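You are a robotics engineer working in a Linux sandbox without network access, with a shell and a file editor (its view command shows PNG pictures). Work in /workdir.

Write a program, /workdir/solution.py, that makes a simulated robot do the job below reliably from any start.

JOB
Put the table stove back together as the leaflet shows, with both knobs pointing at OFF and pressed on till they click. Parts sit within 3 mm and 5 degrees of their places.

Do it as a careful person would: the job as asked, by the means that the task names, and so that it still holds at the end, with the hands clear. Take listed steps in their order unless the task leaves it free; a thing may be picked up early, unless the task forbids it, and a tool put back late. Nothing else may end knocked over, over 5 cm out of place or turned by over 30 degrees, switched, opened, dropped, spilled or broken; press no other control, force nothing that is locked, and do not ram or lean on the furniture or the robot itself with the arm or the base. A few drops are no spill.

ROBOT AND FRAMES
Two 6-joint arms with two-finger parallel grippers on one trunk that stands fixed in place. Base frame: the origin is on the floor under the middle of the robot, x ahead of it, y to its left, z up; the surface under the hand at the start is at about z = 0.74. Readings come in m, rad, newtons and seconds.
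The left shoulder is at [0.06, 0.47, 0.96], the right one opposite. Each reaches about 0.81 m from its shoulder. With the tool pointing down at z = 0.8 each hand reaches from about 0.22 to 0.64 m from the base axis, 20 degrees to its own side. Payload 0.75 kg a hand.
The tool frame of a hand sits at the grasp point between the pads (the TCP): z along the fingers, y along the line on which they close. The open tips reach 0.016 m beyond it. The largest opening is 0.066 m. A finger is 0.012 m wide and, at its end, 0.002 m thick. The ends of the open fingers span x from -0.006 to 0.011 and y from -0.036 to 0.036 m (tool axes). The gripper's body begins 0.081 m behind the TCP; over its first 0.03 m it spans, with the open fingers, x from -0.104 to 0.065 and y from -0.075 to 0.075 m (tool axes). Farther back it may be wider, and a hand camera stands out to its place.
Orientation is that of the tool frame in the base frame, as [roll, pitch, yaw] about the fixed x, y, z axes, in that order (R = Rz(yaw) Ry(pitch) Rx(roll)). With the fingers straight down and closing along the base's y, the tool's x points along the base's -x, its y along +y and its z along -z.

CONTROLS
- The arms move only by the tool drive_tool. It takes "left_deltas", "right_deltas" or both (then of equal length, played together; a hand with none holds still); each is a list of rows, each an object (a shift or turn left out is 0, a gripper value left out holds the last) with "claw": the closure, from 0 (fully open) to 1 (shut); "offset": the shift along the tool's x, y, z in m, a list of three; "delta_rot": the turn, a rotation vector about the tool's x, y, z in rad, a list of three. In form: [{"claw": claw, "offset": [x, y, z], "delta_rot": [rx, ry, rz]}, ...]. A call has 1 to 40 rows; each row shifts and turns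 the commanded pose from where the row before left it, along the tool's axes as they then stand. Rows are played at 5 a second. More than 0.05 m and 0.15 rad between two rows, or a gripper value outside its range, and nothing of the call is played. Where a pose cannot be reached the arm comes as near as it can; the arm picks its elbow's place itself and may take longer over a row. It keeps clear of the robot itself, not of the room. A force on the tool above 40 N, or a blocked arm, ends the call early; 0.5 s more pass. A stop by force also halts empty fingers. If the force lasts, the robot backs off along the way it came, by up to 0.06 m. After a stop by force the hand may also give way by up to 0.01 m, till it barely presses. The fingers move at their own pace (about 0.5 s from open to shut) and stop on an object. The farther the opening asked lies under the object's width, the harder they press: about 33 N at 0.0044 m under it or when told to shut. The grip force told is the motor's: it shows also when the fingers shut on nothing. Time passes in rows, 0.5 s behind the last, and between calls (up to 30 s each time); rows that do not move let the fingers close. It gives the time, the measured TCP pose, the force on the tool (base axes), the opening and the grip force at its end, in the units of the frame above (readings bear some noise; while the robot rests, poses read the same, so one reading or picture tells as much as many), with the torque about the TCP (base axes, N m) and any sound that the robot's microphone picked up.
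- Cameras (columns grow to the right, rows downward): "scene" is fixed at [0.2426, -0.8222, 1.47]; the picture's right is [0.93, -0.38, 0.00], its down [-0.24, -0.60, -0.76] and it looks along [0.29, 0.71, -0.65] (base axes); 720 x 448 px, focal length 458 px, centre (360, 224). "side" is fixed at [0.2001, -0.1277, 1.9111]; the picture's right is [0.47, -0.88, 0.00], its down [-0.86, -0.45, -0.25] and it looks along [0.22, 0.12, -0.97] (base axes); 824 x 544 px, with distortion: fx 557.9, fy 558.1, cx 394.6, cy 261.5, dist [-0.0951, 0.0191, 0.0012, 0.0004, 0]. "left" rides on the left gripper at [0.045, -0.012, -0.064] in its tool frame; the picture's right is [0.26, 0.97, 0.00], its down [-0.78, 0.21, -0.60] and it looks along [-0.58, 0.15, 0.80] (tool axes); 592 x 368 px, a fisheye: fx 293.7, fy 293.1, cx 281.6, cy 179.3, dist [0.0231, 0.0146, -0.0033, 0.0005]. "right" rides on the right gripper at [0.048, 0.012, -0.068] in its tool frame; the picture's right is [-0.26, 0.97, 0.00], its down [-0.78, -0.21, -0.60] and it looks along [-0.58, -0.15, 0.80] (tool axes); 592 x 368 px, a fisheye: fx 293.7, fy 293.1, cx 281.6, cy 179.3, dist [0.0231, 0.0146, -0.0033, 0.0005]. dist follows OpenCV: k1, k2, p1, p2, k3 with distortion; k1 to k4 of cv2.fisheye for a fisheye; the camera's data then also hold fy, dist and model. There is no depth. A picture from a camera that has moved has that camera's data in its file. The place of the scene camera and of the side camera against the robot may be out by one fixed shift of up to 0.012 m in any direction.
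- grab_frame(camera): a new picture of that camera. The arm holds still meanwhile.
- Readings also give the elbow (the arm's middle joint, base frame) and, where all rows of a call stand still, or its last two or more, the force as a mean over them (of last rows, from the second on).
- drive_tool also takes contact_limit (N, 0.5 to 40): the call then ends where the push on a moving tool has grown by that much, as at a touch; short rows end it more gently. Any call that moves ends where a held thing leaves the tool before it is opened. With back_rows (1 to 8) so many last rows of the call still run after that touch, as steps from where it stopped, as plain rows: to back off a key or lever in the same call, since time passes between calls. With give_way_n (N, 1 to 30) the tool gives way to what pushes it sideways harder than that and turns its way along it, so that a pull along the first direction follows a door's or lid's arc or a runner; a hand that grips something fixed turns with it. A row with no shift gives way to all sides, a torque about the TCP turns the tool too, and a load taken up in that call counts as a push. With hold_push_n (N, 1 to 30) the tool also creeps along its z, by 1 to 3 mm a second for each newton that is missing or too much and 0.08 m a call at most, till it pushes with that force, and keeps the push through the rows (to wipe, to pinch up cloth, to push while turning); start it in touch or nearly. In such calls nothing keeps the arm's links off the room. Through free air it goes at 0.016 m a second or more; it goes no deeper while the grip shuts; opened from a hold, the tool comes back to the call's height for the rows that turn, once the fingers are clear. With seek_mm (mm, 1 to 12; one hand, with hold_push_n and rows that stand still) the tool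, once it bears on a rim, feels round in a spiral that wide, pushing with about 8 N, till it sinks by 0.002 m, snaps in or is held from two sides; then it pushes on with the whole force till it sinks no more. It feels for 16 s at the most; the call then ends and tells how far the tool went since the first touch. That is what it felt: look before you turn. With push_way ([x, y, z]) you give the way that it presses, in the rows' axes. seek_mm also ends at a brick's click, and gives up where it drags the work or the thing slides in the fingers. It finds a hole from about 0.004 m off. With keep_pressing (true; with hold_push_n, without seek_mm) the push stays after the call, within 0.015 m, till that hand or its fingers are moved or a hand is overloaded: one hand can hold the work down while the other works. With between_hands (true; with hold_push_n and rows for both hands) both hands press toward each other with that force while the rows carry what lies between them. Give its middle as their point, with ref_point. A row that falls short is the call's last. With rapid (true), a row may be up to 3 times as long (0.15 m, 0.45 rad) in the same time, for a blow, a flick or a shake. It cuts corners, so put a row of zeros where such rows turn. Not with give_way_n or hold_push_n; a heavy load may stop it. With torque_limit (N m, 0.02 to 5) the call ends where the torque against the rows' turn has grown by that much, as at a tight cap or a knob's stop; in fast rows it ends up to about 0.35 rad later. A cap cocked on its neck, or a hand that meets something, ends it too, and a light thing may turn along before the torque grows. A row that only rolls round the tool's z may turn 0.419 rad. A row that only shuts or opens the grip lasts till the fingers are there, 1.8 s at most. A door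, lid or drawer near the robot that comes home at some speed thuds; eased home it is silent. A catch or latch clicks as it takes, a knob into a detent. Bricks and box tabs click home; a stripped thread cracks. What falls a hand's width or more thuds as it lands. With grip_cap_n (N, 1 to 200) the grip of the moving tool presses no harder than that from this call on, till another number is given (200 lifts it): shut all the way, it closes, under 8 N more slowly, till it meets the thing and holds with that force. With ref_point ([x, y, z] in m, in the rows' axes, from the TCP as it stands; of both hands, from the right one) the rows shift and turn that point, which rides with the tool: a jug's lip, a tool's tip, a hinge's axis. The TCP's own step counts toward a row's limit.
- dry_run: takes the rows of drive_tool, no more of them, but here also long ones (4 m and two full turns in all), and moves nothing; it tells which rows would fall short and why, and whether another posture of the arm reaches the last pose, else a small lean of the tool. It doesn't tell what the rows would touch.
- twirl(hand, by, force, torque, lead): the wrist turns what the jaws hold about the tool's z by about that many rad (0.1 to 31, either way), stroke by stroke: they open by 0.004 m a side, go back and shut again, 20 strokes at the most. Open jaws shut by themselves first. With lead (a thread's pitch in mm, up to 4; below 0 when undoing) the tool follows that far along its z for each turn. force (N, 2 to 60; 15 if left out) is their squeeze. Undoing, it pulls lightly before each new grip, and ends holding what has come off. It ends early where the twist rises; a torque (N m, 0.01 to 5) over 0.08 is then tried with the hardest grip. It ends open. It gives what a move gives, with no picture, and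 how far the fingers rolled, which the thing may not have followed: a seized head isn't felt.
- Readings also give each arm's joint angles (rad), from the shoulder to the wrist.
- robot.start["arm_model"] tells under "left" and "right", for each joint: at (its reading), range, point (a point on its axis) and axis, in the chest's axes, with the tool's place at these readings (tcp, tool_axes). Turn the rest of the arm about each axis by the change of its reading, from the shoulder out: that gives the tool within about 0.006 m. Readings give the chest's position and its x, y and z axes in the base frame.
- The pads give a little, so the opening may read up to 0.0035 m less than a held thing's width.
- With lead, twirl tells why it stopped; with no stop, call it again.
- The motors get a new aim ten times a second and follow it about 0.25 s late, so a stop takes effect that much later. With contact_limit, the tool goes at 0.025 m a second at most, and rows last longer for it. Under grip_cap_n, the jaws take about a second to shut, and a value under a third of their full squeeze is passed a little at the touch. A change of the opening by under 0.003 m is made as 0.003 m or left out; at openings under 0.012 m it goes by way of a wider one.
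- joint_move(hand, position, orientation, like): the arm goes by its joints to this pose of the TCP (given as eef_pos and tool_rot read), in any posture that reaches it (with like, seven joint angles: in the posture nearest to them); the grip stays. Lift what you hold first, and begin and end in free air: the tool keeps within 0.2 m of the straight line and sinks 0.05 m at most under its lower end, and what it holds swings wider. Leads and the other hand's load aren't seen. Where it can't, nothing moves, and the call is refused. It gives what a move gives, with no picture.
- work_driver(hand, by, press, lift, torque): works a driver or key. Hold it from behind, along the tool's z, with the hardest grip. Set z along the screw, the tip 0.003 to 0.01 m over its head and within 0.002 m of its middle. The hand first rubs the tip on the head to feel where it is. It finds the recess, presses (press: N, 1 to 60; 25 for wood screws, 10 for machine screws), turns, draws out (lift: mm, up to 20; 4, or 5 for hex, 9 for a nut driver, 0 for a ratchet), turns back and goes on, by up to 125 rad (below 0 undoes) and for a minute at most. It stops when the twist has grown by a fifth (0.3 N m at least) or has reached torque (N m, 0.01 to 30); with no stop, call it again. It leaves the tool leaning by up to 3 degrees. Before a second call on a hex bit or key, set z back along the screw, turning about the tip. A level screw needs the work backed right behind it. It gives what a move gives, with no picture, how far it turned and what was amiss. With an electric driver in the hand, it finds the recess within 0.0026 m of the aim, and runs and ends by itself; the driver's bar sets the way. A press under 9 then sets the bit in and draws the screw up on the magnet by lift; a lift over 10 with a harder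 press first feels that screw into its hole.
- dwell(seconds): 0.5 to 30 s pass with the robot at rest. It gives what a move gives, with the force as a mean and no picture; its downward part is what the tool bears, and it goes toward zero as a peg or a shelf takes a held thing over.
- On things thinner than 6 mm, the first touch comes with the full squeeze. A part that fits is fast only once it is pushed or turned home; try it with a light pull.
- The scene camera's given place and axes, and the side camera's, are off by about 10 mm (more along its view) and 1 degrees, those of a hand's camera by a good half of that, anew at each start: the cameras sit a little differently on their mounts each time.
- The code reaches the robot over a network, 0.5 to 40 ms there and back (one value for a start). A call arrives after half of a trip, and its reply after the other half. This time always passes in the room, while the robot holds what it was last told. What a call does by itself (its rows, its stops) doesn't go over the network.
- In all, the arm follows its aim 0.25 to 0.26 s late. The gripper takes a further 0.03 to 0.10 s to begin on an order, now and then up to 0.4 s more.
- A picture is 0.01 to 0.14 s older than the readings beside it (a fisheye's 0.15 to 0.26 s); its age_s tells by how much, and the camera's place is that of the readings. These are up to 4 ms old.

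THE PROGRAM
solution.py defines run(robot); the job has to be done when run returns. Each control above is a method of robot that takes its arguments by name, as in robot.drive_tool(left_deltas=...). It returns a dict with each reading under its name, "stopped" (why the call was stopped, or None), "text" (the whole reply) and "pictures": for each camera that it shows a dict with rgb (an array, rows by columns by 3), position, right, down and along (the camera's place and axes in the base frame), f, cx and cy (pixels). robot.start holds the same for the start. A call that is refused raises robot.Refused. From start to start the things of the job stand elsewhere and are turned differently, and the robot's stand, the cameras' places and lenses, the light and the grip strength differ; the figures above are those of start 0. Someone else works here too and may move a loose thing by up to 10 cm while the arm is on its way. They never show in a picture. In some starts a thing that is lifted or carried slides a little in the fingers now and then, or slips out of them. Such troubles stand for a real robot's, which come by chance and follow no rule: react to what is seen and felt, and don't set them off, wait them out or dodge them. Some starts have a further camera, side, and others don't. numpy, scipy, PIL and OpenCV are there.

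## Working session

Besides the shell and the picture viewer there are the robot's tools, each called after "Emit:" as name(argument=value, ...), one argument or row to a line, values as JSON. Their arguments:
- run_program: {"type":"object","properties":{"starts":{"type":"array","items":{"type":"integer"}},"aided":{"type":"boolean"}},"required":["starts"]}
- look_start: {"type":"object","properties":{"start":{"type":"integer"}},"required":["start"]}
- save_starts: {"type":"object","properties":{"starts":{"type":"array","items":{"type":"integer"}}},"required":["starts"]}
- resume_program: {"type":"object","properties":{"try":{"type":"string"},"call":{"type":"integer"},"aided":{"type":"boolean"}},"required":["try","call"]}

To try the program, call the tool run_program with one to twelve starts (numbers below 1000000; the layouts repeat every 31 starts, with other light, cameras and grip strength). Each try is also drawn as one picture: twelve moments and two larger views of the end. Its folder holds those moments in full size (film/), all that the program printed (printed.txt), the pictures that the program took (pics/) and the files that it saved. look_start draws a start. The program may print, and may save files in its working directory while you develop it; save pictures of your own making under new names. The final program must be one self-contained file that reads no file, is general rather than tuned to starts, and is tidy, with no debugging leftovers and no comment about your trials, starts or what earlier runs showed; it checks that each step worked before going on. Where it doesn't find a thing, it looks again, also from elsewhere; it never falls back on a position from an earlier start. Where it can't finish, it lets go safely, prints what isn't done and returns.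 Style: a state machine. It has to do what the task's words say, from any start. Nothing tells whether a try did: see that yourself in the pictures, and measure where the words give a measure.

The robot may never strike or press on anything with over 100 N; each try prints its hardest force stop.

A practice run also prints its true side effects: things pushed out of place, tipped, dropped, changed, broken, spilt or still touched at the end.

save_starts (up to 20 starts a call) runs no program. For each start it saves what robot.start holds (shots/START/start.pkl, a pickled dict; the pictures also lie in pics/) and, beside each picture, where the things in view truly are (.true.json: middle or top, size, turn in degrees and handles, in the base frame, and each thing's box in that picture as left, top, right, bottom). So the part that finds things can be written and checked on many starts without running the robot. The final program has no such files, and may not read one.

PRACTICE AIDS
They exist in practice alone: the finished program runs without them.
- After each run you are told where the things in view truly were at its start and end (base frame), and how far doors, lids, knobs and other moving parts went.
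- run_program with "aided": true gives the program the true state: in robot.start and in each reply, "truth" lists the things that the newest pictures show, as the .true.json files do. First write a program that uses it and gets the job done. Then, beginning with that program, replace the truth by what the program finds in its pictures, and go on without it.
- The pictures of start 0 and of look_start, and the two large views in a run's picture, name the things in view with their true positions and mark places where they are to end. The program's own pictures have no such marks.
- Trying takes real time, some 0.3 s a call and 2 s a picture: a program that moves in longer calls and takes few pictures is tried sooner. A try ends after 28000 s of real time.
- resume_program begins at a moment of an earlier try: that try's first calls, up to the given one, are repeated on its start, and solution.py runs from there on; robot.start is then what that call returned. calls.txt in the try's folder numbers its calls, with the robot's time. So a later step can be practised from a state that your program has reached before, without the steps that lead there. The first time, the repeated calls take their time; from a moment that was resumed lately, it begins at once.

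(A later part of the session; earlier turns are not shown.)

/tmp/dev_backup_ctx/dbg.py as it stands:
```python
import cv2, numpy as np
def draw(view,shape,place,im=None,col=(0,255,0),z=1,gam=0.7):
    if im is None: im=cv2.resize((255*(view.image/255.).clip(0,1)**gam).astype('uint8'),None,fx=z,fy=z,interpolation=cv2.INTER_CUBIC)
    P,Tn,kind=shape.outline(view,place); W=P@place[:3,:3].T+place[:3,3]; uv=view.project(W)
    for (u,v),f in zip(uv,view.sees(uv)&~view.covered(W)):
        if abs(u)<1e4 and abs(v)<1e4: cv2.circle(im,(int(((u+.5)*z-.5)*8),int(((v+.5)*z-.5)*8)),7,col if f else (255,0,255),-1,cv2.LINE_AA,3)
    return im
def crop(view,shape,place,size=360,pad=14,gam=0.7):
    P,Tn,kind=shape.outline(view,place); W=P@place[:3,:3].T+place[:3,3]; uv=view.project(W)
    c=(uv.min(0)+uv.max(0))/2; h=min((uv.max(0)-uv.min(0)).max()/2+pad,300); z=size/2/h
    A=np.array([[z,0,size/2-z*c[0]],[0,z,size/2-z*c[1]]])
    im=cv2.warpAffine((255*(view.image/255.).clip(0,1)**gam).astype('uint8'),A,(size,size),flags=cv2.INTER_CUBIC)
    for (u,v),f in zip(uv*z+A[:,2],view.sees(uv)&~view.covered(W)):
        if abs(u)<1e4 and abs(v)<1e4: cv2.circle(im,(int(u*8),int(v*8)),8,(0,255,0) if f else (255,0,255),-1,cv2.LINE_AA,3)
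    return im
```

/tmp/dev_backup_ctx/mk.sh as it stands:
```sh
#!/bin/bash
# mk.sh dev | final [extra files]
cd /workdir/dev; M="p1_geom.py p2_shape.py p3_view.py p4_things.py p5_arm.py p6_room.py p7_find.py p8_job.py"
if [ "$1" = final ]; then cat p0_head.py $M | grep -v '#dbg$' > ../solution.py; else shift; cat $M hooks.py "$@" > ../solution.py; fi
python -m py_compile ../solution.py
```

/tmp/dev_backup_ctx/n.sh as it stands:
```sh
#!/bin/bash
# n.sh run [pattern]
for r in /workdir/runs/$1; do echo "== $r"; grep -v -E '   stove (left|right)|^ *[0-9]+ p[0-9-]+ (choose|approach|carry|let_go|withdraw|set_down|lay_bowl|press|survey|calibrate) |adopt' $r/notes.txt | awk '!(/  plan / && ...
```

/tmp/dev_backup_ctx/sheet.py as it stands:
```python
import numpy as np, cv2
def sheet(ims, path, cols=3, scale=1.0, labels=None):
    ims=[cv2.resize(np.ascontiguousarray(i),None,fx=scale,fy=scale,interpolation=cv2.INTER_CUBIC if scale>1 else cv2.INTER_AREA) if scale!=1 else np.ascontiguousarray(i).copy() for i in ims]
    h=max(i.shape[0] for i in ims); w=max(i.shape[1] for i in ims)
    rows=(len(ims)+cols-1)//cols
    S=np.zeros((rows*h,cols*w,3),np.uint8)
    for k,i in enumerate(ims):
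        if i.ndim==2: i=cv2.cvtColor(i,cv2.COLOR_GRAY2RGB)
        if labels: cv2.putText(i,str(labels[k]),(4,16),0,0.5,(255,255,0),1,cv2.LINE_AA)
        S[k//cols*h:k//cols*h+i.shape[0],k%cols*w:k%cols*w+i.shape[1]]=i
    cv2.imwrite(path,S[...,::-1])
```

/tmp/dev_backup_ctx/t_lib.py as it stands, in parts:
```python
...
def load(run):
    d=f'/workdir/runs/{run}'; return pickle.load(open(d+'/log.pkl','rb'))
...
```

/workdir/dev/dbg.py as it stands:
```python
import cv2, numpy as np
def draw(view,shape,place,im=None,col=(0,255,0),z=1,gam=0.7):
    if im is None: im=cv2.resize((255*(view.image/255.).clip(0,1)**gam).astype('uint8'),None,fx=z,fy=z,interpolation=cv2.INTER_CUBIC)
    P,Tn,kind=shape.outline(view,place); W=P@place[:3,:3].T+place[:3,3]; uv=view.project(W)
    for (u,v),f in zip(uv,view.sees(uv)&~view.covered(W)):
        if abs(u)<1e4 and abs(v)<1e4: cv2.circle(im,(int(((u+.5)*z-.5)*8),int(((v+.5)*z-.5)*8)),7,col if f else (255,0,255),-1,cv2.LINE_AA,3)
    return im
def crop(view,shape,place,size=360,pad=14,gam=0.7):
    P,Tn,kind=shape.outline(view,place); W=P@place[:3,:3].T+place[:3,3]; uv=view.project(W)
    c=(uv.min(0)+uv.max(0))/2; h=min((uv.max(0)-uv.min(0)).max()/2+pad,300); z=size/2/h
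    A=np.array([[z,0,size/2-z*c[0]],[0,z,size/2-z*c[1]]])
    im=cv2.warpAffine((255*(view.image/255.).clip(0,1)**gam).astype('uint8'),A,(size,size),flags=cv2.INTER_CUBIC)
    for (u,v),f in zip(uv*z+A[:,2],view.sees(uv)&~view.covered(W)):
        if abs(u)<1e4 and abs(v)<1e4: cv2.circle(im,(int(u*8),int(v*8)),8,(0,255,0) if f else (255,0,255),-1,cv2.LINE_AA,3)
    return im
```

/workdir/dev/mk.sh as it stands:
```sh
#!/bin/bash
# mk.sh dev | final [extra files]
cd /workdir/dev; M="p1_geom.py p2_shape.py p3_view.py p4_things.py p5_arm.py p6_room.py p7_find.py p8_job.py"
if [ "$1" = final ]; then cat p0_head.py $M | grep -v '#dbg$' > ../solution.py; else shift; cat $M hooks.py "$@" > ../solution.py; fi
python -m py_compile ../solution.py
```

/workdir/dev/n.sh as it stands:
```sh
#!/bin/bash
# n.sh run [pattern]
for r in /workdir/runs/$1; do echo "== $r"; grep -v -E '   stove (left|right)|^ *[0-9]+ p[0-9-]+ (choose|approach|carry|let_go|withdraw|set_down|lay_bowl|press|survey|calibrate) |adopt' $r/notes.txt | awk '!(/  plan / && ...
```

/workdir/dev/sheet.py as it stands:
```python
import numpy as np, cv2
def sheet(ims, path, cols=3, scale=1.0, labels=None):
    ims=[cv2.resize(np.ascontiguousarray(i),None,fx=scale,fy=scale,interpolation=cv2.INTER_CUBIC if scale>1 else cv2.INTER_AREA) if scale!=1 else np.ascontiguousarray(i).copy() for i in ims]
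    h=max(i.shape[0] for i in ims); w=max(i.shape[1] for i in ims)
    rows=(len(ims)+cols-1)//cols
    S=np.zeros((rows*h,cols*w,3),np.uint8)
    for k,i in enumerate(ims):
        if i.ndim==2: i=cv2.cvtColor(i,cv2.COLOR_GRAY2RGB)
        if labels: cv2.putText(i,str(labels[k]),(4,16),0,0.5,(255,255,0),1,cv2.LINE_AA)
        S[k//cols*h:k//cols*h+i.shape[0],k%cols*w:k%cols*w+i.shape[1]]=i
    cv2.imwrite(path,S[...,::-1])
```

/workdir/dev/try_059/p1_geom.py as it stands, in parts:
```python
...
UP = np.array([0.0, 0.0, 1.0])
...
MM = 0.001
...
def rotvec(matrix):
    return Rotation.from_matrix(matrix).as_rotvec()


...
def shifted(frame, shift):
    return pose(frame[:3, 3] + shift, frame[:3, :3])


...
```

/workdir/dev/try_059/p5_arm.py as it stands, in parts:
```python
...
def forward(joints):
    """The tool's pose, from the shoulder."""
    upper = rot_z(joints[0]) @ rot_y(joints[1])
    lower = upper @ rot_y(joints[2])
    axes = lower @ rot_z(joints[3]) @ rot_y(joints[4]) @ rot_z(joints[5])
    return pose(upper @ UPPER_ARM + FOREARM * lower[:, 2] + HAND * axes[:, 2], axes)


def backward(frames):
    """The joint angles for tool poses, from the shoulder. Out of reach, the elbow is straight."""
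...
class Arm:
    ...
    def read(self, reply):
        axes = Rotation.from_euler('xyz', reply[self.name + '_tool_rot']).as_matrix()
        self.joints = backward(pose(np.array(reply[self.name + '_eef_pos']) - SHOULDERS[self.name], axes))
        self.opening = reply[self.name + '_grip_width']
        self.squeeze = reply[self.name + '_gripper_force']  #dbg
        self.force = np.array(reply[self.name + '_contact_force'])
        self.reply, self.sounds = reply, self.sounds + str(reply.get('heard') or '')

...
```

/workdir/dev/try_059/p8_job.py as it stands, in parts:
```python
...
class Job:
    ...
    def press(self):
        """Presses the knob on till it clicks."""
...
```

View /tmp/b.png

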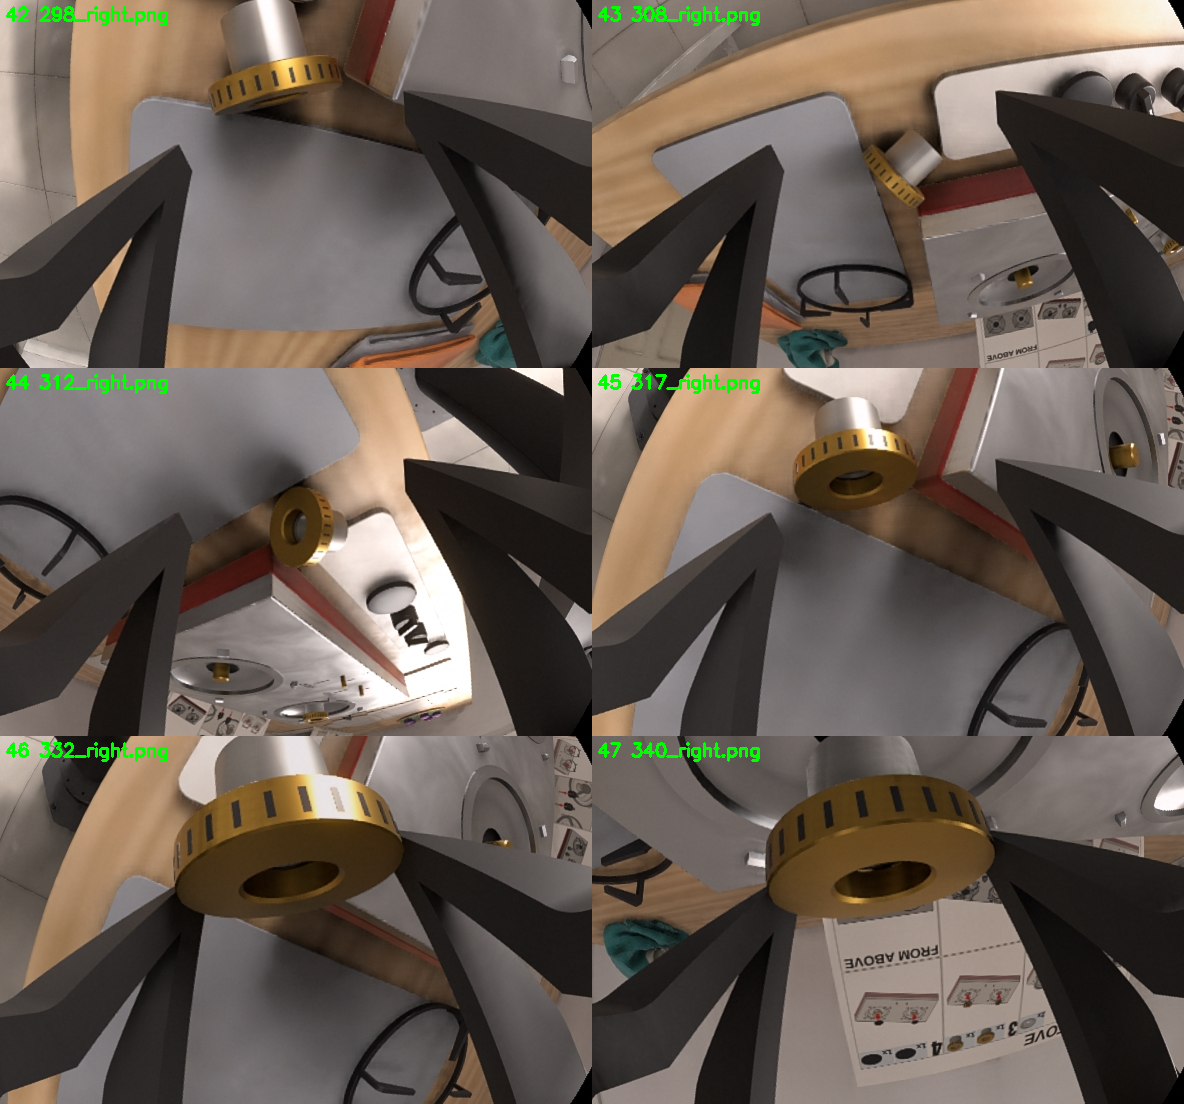

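View /tmp/a.png

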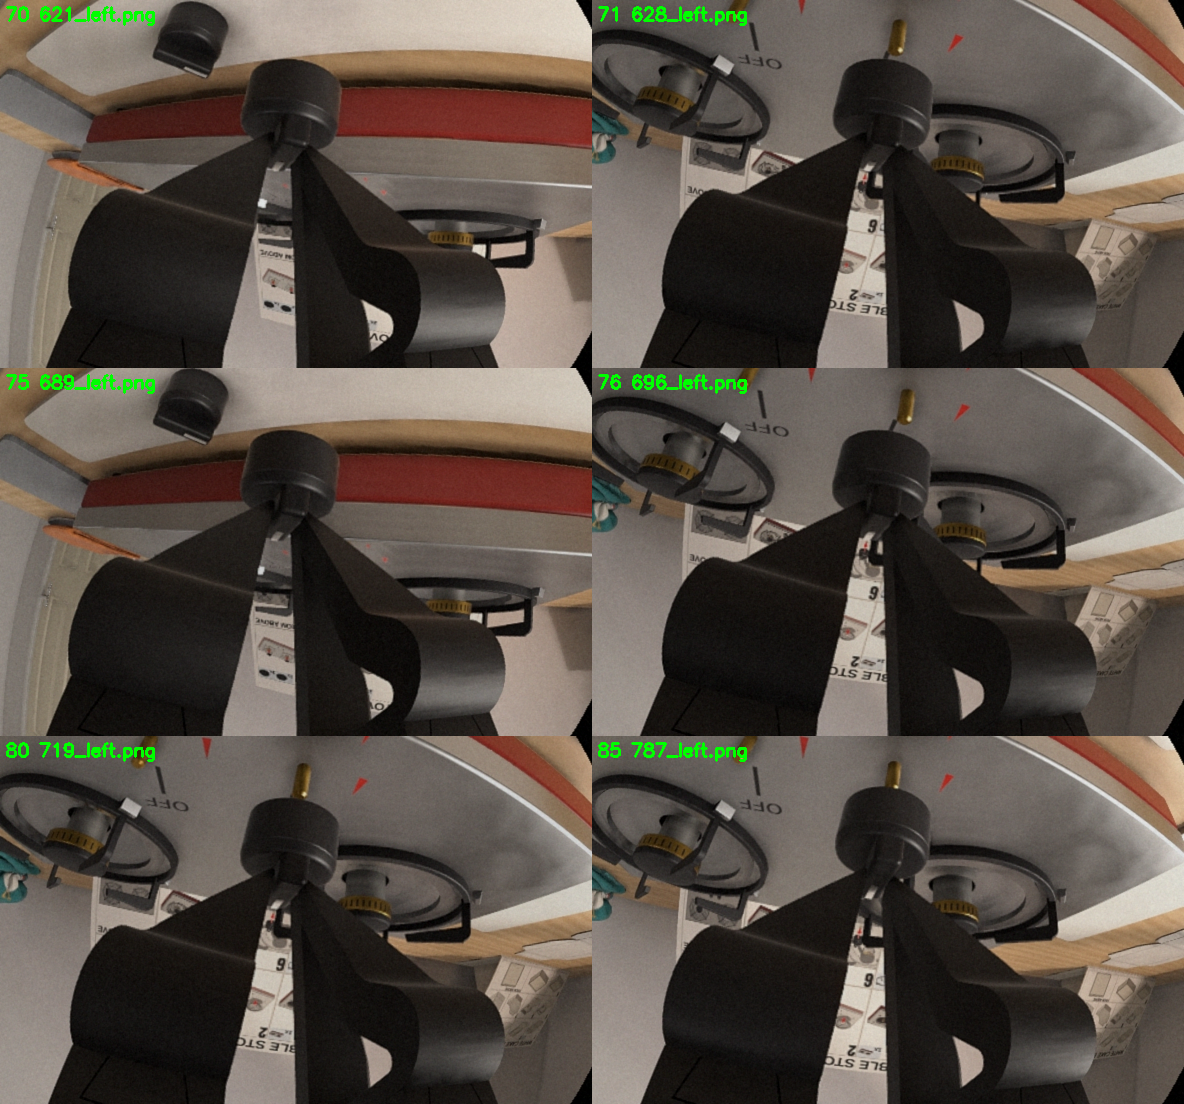

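```bash
cd /workdir/dev; ./mk.sh dev
```

```text
(no output)
```

Emit:
run_program(
  starts=[187,188],
  aided=true,
)

```text
start 187: the program ran to its end; ended at 918 s after 594 calls; force stops 0; side effects: none; picture: runs/063_start187/film.png
truly, at the start (base frame, m): table stove middle [0.56, 0.0, 0.782], turned -90.0 degrees; drip bowl middle [0.364, 0.4, 0.757], turned -98.0 degrees; pan support middle [0.641, 0.361, 0.767], turned 2.0 degrees; small burner middle [0.325, 0.242, 0.76], turned 127.0 degrees; small burner cap middle [0.348, 0.137, 0.755], turned -19.0 degrees; drip bowl middle [0.41, -0.365, 0.757], turned -90.0 degrees; pan support middle [0.642, -0.352, 0.767], turned -91.0 degrees; large burner middle [0.391, -0.234, 0.763], turned -135.0 degrees; large burner cap middle [0.371, -0.086, 0.755], turned -89.0 degrees; stove knob middle [0.368, 0.035, 0.762], turned -124.0 degrees; stove knob middle [0.37, -0.027, 0.762], turned -54.0 degrees; narrow white board middle [0.369, 0.004, 0.744], turned -89.0 degrees; long grey board middle [0.51, -0.365, 0.744], turned -90.0 degrees
truly, at the end (base frame, m): table stove middle [0.56, 0.0, 0.782], turned -90.0 degrees; drip bowl middle [0.586, 0.123, 0.8], turned -5.0 degrees; pan support middle [0.585, 0.122, 0.827], turned -44.0 degrees; small burner middle [0.586, 0.122, 0.805], turned -104.0 degrees; small burner cap middle [0.586, 0.122, 0.826], turned 3.0 degrees; drip bowl middle [0.585, -0.12, 0.8], turned -129.0 degrees; pan support middle [0.587, -0.122, 0.827], turned -44.0 degrees; large burner middle [0.586, -0.122, 0.805], turned -68.0 degrees; large burner cap middle [0.585, -0.122, 0.826], turned -89.0 degrees; stove knob middle [0.464, 0.033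, 0.824], turned -91.0 degrees; stove knob middle [0.464, -0.033, 0.824], turned -90.0 degrees; white cake box right front ear middle [0.411, 0.649, 0.741], turned to -0.0 degrees (shut 90.0, open 0.0); long white board middle [0.509, 0.379, 0.744], turned -89.0 degrees; long grey board middle [0.51, -0.365, 0.744], turned -90.0 degrees; white cake box right side middle [0.518, 0.649, 0.741], turned to -0.0 degrees (shut 90.0, open 0.0); white cake box inner wall middle [0.358, 0.76, 0.741], turned to -0.0 degrees (shut 90.0, open 0.0)
truly, parts that move: white cake box right side turns from 90 (shut) to 0 (open) degrees: -0 at the start, -0 to -0 on the way, -0 at the end; white cake box right back ear turns from 90 (shut) to 0 (open) degrees: 0 at the start, 0 to 0 on the way, 0 at the end; white cake box right front ear turns from 90 (shut) to 0 (open) degrees: -0 at the start, -0 to -0 on the way, -0 at the end; white cake box inner wall turns from 90 (shut) to 0 (open) degrees: -0 at the start, -0 to -0 on the way, -0 at the end; white cake box front wall turns from 90 (shut) to 0 (open) degrees: -0 at the start, -0 to -0 on the way, -0 at the end; white cake box right lid wing turns from 90 (shut) to 0 (open) degrees: 0 at the start, 0 to 0 on the way, 0 at the end
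tries [2, 2, 1, 1, 2, 1, 1, 1, 1, 1] cpu 124

start 188: the program ran to its end; ended at 1049 s after 691 calls; force stops 0; side effects: none; picture: runs/063_start188/film.png
truly, at the start (base frame, m): table stove middle [0.61, -0.05, 0.782], turned -90.0 degrees; drip bowl middle [0.479, 0.446, 0.757], turned -162.0 degrees; pan support middle [0.753, 0.387, 0.765], turned 125.0 degrees; small burner middle [0.407, 0.186, 0.76], turned 140.0 degrees; small burner cap middle [0.366, 0.051, 0.751], turned -133.0 degrees; drip bowl middle [0.46, -0.415, 0.757], turned -90.0 degrees; pan support middle [0.648, -0.415, 0.767], turned -45.0 degrees; large burner middle [0.403, -0.298, 0.766], turned -151.0 degrees; large burner cap middle [0.415, -0.14, 0.755], turned -90.0 degrees; stove knob middle [0.415, -0.019, 0.762], turned -125.0 degrees; stove knob middle [0.415, -0.081, 0.762], turned -55.0 degrees; narrow white board middle [0.415, -0.05, 0.744], turned -90.0 degrees; long white board middle [0.599, 0.339, 0.744], turned -99.0 degrees
truly, at the end (base frame, m): table stove middle [0.61, -0.05, 0.782], turned -90.0 degrees; drip bowl middle [0.636, 0.072, 0.8], turned 56.0 degrees; pan support middle [0.636, 0.073, 0.827], turned 45.0 degrees; small burner middle [0.636, 0.072, 0.805], turned -44.0 degrees; small burner cap middle [0.636, 0.072, 0.826], turned 3.0 degrees; drip bowl middle [0.636, -0.172, 0.8], turned 170.0 degrees; pan support middle [0.637, -0.172, 0.827], turned -45.0 degrees; large burner middle [0.636, -0.172, 0.805], turned -15.0 degrees; large burner cap middle [0.635, -0.173, 0.826], turned 1.0 degrees; stove knob middle [0.514, -0.017, 0.824], turned -89.0 degrees; stove knob middle [0.514, -0.083, 0.824], turned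 -90.0 degrees; white cake box right front ear middle [0.461, 0.6, 0.741], turned to -0.0 degrees (shut 90.0, open 0.0); long grey board middle [0.56, -0.415, 0.744], turned -90.0 degrees; white cake box inner wall middle [0.408, 0.71, 0.741], turned to -0.0 degrees (shut 90.0, open 0.0); white cake box wall top middle [0.435, 0.71, 0.741], turned to -0.0 degrees (shut 90.0, open 0.0); white cake box front wall middle [0.462, 0.71, 0.741], turned to -0.0 degrees (shut 90.0, open 0.0)
truly, parts that move: white cake box right side turns from 90 (shut) to 0 (open) degrees: -0 at the start, -0 to -0 on the way, -0 at the end; white cake box right back ear turns from 90 (shut) to 0 (open) degrees: 0 at the start, 0 to 0 on the way, 0 at the end; white cake box right front ear turns from 90 (shut) to 0 (open) degrees: -0 at the start, -0 to -0 on the way, -0 at the end; white cake box inner wall turns from 90 (shut) to 0 (open) degrees: -0 at the start, -0 to -0 on the way, -0 at the end; white cake box wall top turns from 90 (shut) to 0 (open) degrees: -0 at the start, -0 to -0 on the way, -0 at the end; white cake box front wall turns from 90 (shut) to 0 (open) degrees: -0 at the start, -0 to -0 on the way, -0 at the end; white cake box right lid wing turns from 90 (shut) to 0 (open) degrees: 0 at the start, 0 to 0 on the way, 0 at the end
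tries [2, 3, 2, 1, 1, 1, 1, 2, 1, 1] cpu 122
```

```bash
cd /workdir/dev; cp good_061/solution.py ../solution.py; ./n.sh 063_start187 | grep -B2 -A8 'pre right large burner' | cut -c1-200; ./n.sh 063_start188 | grep -B2 -A14 'pre left knob' | cut -c1-250; sed -n '578,612p' ../runs/062_start188/calls.txt | tr '\n' ';'; sed -n '612,632p' ../runs/062_start188/calls.txt | tr '\n' ';'
```

```text
p36 after q0.92/68 [0.8 -0.6 -0.5] tilt 0.3 yaw -39.9 TRUE [0.8 -0.4 -0.5] tilt 0 yaw -15 z -23
p36 plan right cost 1.94 lean 33>40 final True
p37 pre right large burner s0.70 q0.83/65 at [-169.3 -234.6 -45.6] tilt 70 moved [0.1 1. -0.4]
p37 plan right cost 2.16 lean 30>45 final True
p37 take right large burner
p37 closed 56.8 26 [0.6 0.7 -0.6]
p38 load w 57.2 11N q0.87/54 [0.1 -0.2 -0.4 -1.8 -6.8] TRUE [0.4 0.2 -0.3] tilt 70 yaw -45 z 16
p39 load w 56.8 25N q0.92/57 [-0.4 -0.2 -0.6 -2. 0.6] TRUE [0.4 -0. -0.8] tilt 0 yaw 22 z 16
p39 stove q1.00/17 [0.3 0.4 -0.1]
p39 down [-0. 0.2 1.] (-0.2,-0.2,21.9)F2 (0.2,0.1,17.0)F4 (-0.2,-0.1,11.9)F2 (0.8,0.2,7.5)F3 (0.2,0.1,3.0)F2 (0.1,-0.1,2.7)F2 (0.1,-0.2,0.8)F5
p39 rest [0.1 -0.2 0.8]
p67 after q0.76/110 [2. -1. 1.] tilt 0.2 yaw 45.2 TRUE [1.8 0.4 -0.] tilt 0 yaw 45 z 0
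p67 plan right cost 1.46 lean 25>25 final True
p68 pre left knob s0.65 q0.77/64 at [-195.1 30.8 -45.2] tilt 1 moved [1.4 -0. -0.3]
p68 take left knob
p68 closed 7.9 32 [-0.1 0.2 0.7]
p69 load w 8.3 11N q0.79/59 [2. -0.9 -1.2 1.9 2.6] TRUE [-0.8 1.5 1.3] tilt 1 yaw -34 z -17
p70 load w 7.8 32N q0.77/58 [-0.9 -0.1 0.6 -1.7 2.1] TRUE [-0.4 1.3 0.3] tilt 0 yaw 0 z 39
p70 stove q0.93/55 [0.5 -0.6 0.5]
p70 down [0.1 0.5 -0.8] (-0.0,0.3,15.4)F-1 (0.8,0.8,11.8)F1 (0.9,0.9,11.7)F9 (1.0,1.0,11.6)F10
p70 !! right stopped in row 3 (right hand): it sank and bears again, or is held from two sides; the commanded pose is now the measured one None
p70 sought [1.6 0.1 0.2] [2. 2.8 1.9]
p70 !! right None snap
p70 press [-19.1 -19.6 21.7] 26 True
p71 stove q0.90/54 [0.4 -0.9 0.3]
p71 after q0.79/68 [-0.7 -0. 0.1] tilt 2.4 yaw 1.9 TRUE [0.8 -0.1 -0.] tilt 0 yaw 1 z 1
p71 plan right cost 0.22 lean 15>15 final True
p72 pre right knob s0.72 q0.86/72 at [-195.4 -31.7 -46.] tilt 1 moved [0.6 -0.1 -1.1]
578 890.9 s drive_tool;579 891.9 s dwell;580 891.9 s grab_frame;581 893.3 s drive_tool;582 894.5 s drive_tool;583 895.6 s drive_tool;584 896.9 s drive_tool;585 898.3 s drive_tool;586 899.6 s drive_tool;587 907.3 s drive_tool;588 908.5 s drive_tool;589 909.6 s drive_tool;590 910.7 s drive_tool;591 911.8 s drive_tool;592 913.0 s drive_tool;593 914.1 s drive_tool;594 915.2 s drive_tool;595 916.6 s drive_tool;596 918.1 s drive_tool;597 919.4 s drive_tool;598 921.9 s drive_tool;599 923.4 s drive_tool;600 924.3 s drive_tool;601 925.5 s drive_tool;602 926.6 s drive_tool;603 927.7 s drive_tool;604 928.9 s drive_tool;605 930.0 s drive_tool;606 931.1 s drive_tool;607 932.2 s drive_tool;608 934.0 s drive_tool;609 935.9 s drive_tool;610 936.7 s drive_tool;611 943.5 s drive_tool;612 944.6 s drive_tool;612 944.6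 s drive_tool;613 945.6 s drive_tool;614 950.9 s drive_tool;615 951.9 s drive_tool;616 952.9 s dwell;617 952.9 s grab_frame;618 957.4 s drive_tool;619 958.3 s drive_tool;620 959.3 s dwell;621 959.3 s grab_frame;622 961.6 s drive_tool;623 966.1 s drive_tool;624 967.1 s drive_tool;625 973.4 s drive_tool;626 974.5 s drive_tool;627 975.5 s drive_tool;628 976.5 s dwell;629 976.5 s grab_frame;630 978.0 s drive_tool;631 979.2 s drive_tool;632 980.4 s drive_tool;
```

```bash
cd /workdir/runs; for r in 04[24]_* 054_* 06[03]_* 032_*; do [ -f $r/notes.txt ] && echo "$r $(grep -E '^ *[0-9]+ p[0-9]+   press' $r/notes.txt | sed -E 's/.*press//; s/ +/ /g' | tr '\n' ' ')"; done | cut -c1-150
```

```text
042_start10  [-4.4 -3.4 21.4] 26 True  [-4.1 -1.8 20.8] 15 True 
042_start12  [-6. 5.6 26.8] 26 True  [-1.8 -1.2 21.3] 22 True 
042_start13 
042_start14  [-6.4 4.2 22.4] 25 True  [-7. -5.2 21.1] 18 True 
042_start17  [-7.5 6.2 22.6] 25 True  [-12.5 -12.3 19.7] 20 True 
042_start19  [-5.8 5.4 22.9] 22 True  [-6.6 -4.8 26.1] 27 True 
042_start25  [-4.1 3.9 25.8] 30 True  [-13.7 -13.2 26.7] 26 True 
042_start26  [-9.4 13.7 25.3] 23 True  [-3. -3.3 24.6] 22 True 
042_start28  [-4.6 5.1 23.3] 18 True  [-11.6 -16. 19.9] 21 True 
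042_start32  [-1.8 2.7 24.4] 23 True  [-5.6 -5.8 24.1] 22 True 
042_start43  [-4.4 3.9 23.2] 22 True  [-4.4 -4.6 23.5] 22 True 
042_start44  [-5.6 5.6 24.6] 22 True  [-4.2 -2. 24.3] 25 True 
044_start17 
044_start26 
044_start5 
044_start8 
054_start102  [-3.4 2.4 19.6] 22 True  [-4.4 -5.3 20.7] 22 True 
054_start105  [-5.9 3.2 20.5] 19 True  [-5.4 -5. 28.2] 26 True 
054_start140  [-5.7 7.4 24.4] 19 True  [-3.4 -3.9 20.5] 22 True 
054_start146  [-4.1 3.1 21.8] 15 True  [-4.9 4.5 22.8] 17 True 
054_start149  [-16.1 16.9 23.7] 26 True  [-7.9 -9.4 23.2] 26 True 
054_start156  [-2.9 4.7 20.3] 18 True  [-5.2 -3.4 24.3] 22 True 
060_start165  [-2.4 -0.9 20.2] 22 True  [-6.3 -2.8 23.6] 22 True 
060_start169  [-5.6 2.8 28.1] 30 True  [-0.9 -0.2 20. ] 22 True 
063_start187  [-5. 3.1 22.2] 23 True  [6.5 8.6 2.1] 0 True 
063_start188  [-19.1 -19.6 21.7] 26 True  [-11.7 -11.4 20.6] 22 True 
032_start31  [-2.9 2.5 20.9] 22 True  [-1.8 -2.8 22.6] 21 True 
032_start32  [-3.3 2.3 22.4] 22 True  [ 0.2 2.8 15.6] 11 True 
032_start34  [-5.4 3.5 21.2] 18 True  [-10.7 -8.6 22.2] 25 True 
032_start35  [-2.2 -1.7 19.6] 15 True  [-2.5 -4.1 23.4] 18 True 
032_start36  [ 9.8 -11.9 2.8] 0 True  [-5. -3.2 25.7] 30 True 
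032_start37  [ 5.8 -6.7 3.8] 0 True  [-7.7 -9.9 24.7] 27 True 
032_start38  [-1.5 0.5 16.5] 14 True  [-2.3 -2.1 18.7] 19 True 
032_start39  [-5.1 3.5 22.8] 22 True  [-4.7 -5.2 22.8] 22 True 
032_start40  [-3.5 3. 23.4] 23 True  [-0.9 -1. 19.5] 19 True 
032_start42  [-2.6 2.2 21. ] 20 True  [-7.8 -6.8 21. ] 18 True 
032_start43  [-16.2 17.8 21.8] 25 True  [-1.7 -1.4 22.6] 22 True 
032_start44  [-4. 2.6 22.6] 21 True  [-3.4 -2.1 19.9] 19 True 
```

```bash
cd /workdir/dev; export OMP_NUM_THREADS=1; cat > t_stiff.py <<'E'
exec(open('/workdir/dev/t_lib.py').read())
import re
from scipy.optimize import least_squares
D=[]
for run in sorted(sum((glob.glob('/workdir/runs/'+a) for a in ('042_*','054_*','06[03]_*','032_*','031_*')),[])):
    try: L=pickle.load(open(run+'/log.pkl','rb'))
    except Exception: continue
    for l in L['lines']:
        m=re.match(r' *\d+ p(\d+)   press \[(.*)\] (\d+) True',l)
        if m and int(m[3])>10:
            e=L['pics'][int(m[1])]; T=shifted(forward(e['joints']),-.033*UP)
            D.append((backward(T),np.array(m[2].split(),float),int(m[3])*MM,run[14:]))
pickle.dump(D,open('/tmp/press.pkl','wb'))
E
python t_stiff.py; cat > t_stiff2.py <<'E'
exec(open('/workdir/dev/t_lib.py').read())
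from scipy.optimize import least_squares
D=pickle.load(open('/tmp/press.pkl','rb')); print(len(D))
def jac(q):
    T=forward(q); return np.stack([np.concatenate([(forward(q+1e-5*e)-T)[:3,3],rotvec(forward(q+1e-5*e)[:3,:3]@T[:3,:3].T)]) for e in np.eye(6)],1)/1e-5
Js=[jac(d[0]) for d in D]
def pred(k,J): K=np.diag([k[0],k[0],k[1],k[2],k[2],k[2]]); Ji=np.linalg.inv(J); return (Ji.T@K@Ji)[:3,2]
def res(x):
    k=np.exp(np.r_[0,x]); return np.concatenate([(lambda f:f[:2]/f[2]-d[1][:2]/d[1][2])(pred(k,J)) for d,J in zip(D,Js)])
for x0 in ([0,-1],[-1,-2],[0,0]):
    r=least_squares(res,x0); print(np.exp(r.x)*100,r.fun.std(),np.std(np.concatenate([d[1][:2]/d[1][2] for d in D])))
k=np.exp(np.r_[0,r.x]); sc=np.array([d[1][2]/d[2]/pred(k,J)[2] for d,J in zip(D,Js)]); print('K2',np.percentile(sc,[10,50,90]))
np.set_printoptions(precision=2)
for d,J in sorted(zip(D,Js),key=lambda t:t[0][0][2])[::7]: f=pred(k,J); print(d[3],d[0],d[1],f/f[2]*d[1][2],'Jt',-J[2]*1.0)
E
python t_stiff2.py
```

```text
81
[ 0.  33.5] 0.243954844886777 0.28331930000541067
[ 0.  33.5] 0.24395481656326912 0.28331930000541067
[ 0.  33.5] 0.2439548167996473 0.28331930000541067
K2 [282.2 333.9 376.3]
031_start2 [-0.96  1.1   0.59  0.54  1.16 -1.14] [-16.1  17.   22.6] [-4.86  9.24 22.6 ] Jt [-0.    0.65  0.36 -0.09  0.05 -0.  ]
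031_start10 [ 0.73  0.98  0.74 -0.21  1.13  0.86] [-2.5 -2.7 18.2] [-3.22 -3.77 18.2 ] Jt [-0.    0.64  0.36  0.04  0.06 -0.  ]
060_start169 [-0.89  0.94  0.79  0.19  1.29 -0.85] [-5.6  2.8 28.1] [-5.05  6.71 28.1 ] Jt [-0.    0.6   0.32 -0.04  0.02 -0.  ]
032_start40 [ 0.9   0.93  0.81 -0.25  1.3   0.88] [-0.9 -1.  19.5] [-3.64 -4.97 19.5 ] Jt [-0.    0.59  0.32  0.05  0.02 -0.  ]
031_start2 [ 0.75  0.92  0.82 -0.13  1.27  0.83] [-3.9 -1.6 22.7] [-4.44 -4.45 22.7 ] Jt [-0.    0.6   0.32  0.03  0.03 -0.  ]
032_start37 [ 0.92  0.91  0.84 -0.06  1.37  0.96] [-7.7 -9.9 24.7] [-4.12 -5.46 24.7 ] Jt [-0.    0.58  0.3   0.01  0.01 -0.  ]
042_start26 [0.89 0.89 0.86 0.01 1.37 0.89] [-3.  -3.3 24.6] [-5.03 -6.15 24.6 ] Jt [-0.    0.57  0.3  -0.    0.   -0.  ]
031_start18 [ 0.78  0.89  0.88 -0.25  1.21  0.73] [ 1.3  1.5 15.5] [-4.56 -5.   15.5 ] Jt [-0.    0.6   0.33  0.05  0.03 -0.  ]
042_start19 [-0.9   0.89  0.89  0.22  1.21 -0.91] [-5.8  5.4 22.9] [-6.16  8.43 22.9 ] Jt [-0.    0.6   0.33 -0.04  0.03 -0.  ]
032_start44 [ 0.9   0.89  0.89 -0.23  1.22  1.03] [-3.4 -2.1 19.9] [-5.57 -7.61 19.9 ] Jt [-0.    0.59  0.32  0.04  0.03 -0.  ]
063_start188 [ 0.77  0.86  0.94 -0.2   1.15  0.89] [-11.7 -11.4  20.6] [-6.88 -7.44 20.6 ] Jt [-0.    0.6   0.33  0.04  0.04 -0.  ]
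054_start140 [-0.79  0.74  1.15 -0.01  1.33 -0.74] [-5.7  7.4 24.4] [-10.29  10.34  24.4 ] Jt [-0.    0.52  0.27  0.   -0.02 -0.  ]
```

```bash
cd /workdir; cmp solution.py dev/good_061/solution.py && echo same; wc -l solution.py; grep -nE 'note\(|keep\(|dbg|open\(|pickle|truth' solution.py | head; awk 'length>120' solution.py | wc -l; ls; ls dev | head -80
```

```text
same
1888 solution.py
409:    shift and turn tell how far the truth may be from the prior, along and about the room's axes."""
0
__pycache__
dev
pics
runs
shots
solution.py
start0
summ.py
summ.txt
summ2.py
base0.py
bundle.py
cam0.py
caps.pkl
dbg.py
ex1.py
ex2.py
ex3.py
ex4.py
ex5.py
ex6.py
ex7.py
ex8.py
ex9.py
final_before_tidy.py
good_034
good_038
good_045
good_051
good_061
h1.py
h2.py
h3.py
hooks.py
k0.py
kin0.py
mk.sh
mounts.pkl
mounts2.pkl
n.sh
p0_head.py
p1_geom.py
p2_shape.py
p3_view.py
p4_old.py
p4_things.py
p5_arm.py
p6_old.py
p6_room.py
p7_find.py
p8_job.py
sh.py
sheet.py
show.py
stovefit.pkl
t1.py
t2.py
t3.py
t_bmove.py
t_bowl.py
t_bowl2.py
t_bowl3.py
t_c.py
t_c2.py
t_c3.py
t_carve.py
t_cb.py
t_cb2.py
t_cb3.py
t_cb4.py
t_cb5.py
t_cb6.py
t_cb7.py
t_cset.py
t_det.py
t_edge.py
t_edge2.py
t_edge3.py
t_edge4.py
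t_edge5.py
t_edge6.py
t_end.py
t_far.py
t_fing.py
t_fing2.py
t_flip.py
t_h2.py
t_hand.py
t_k10.py
```

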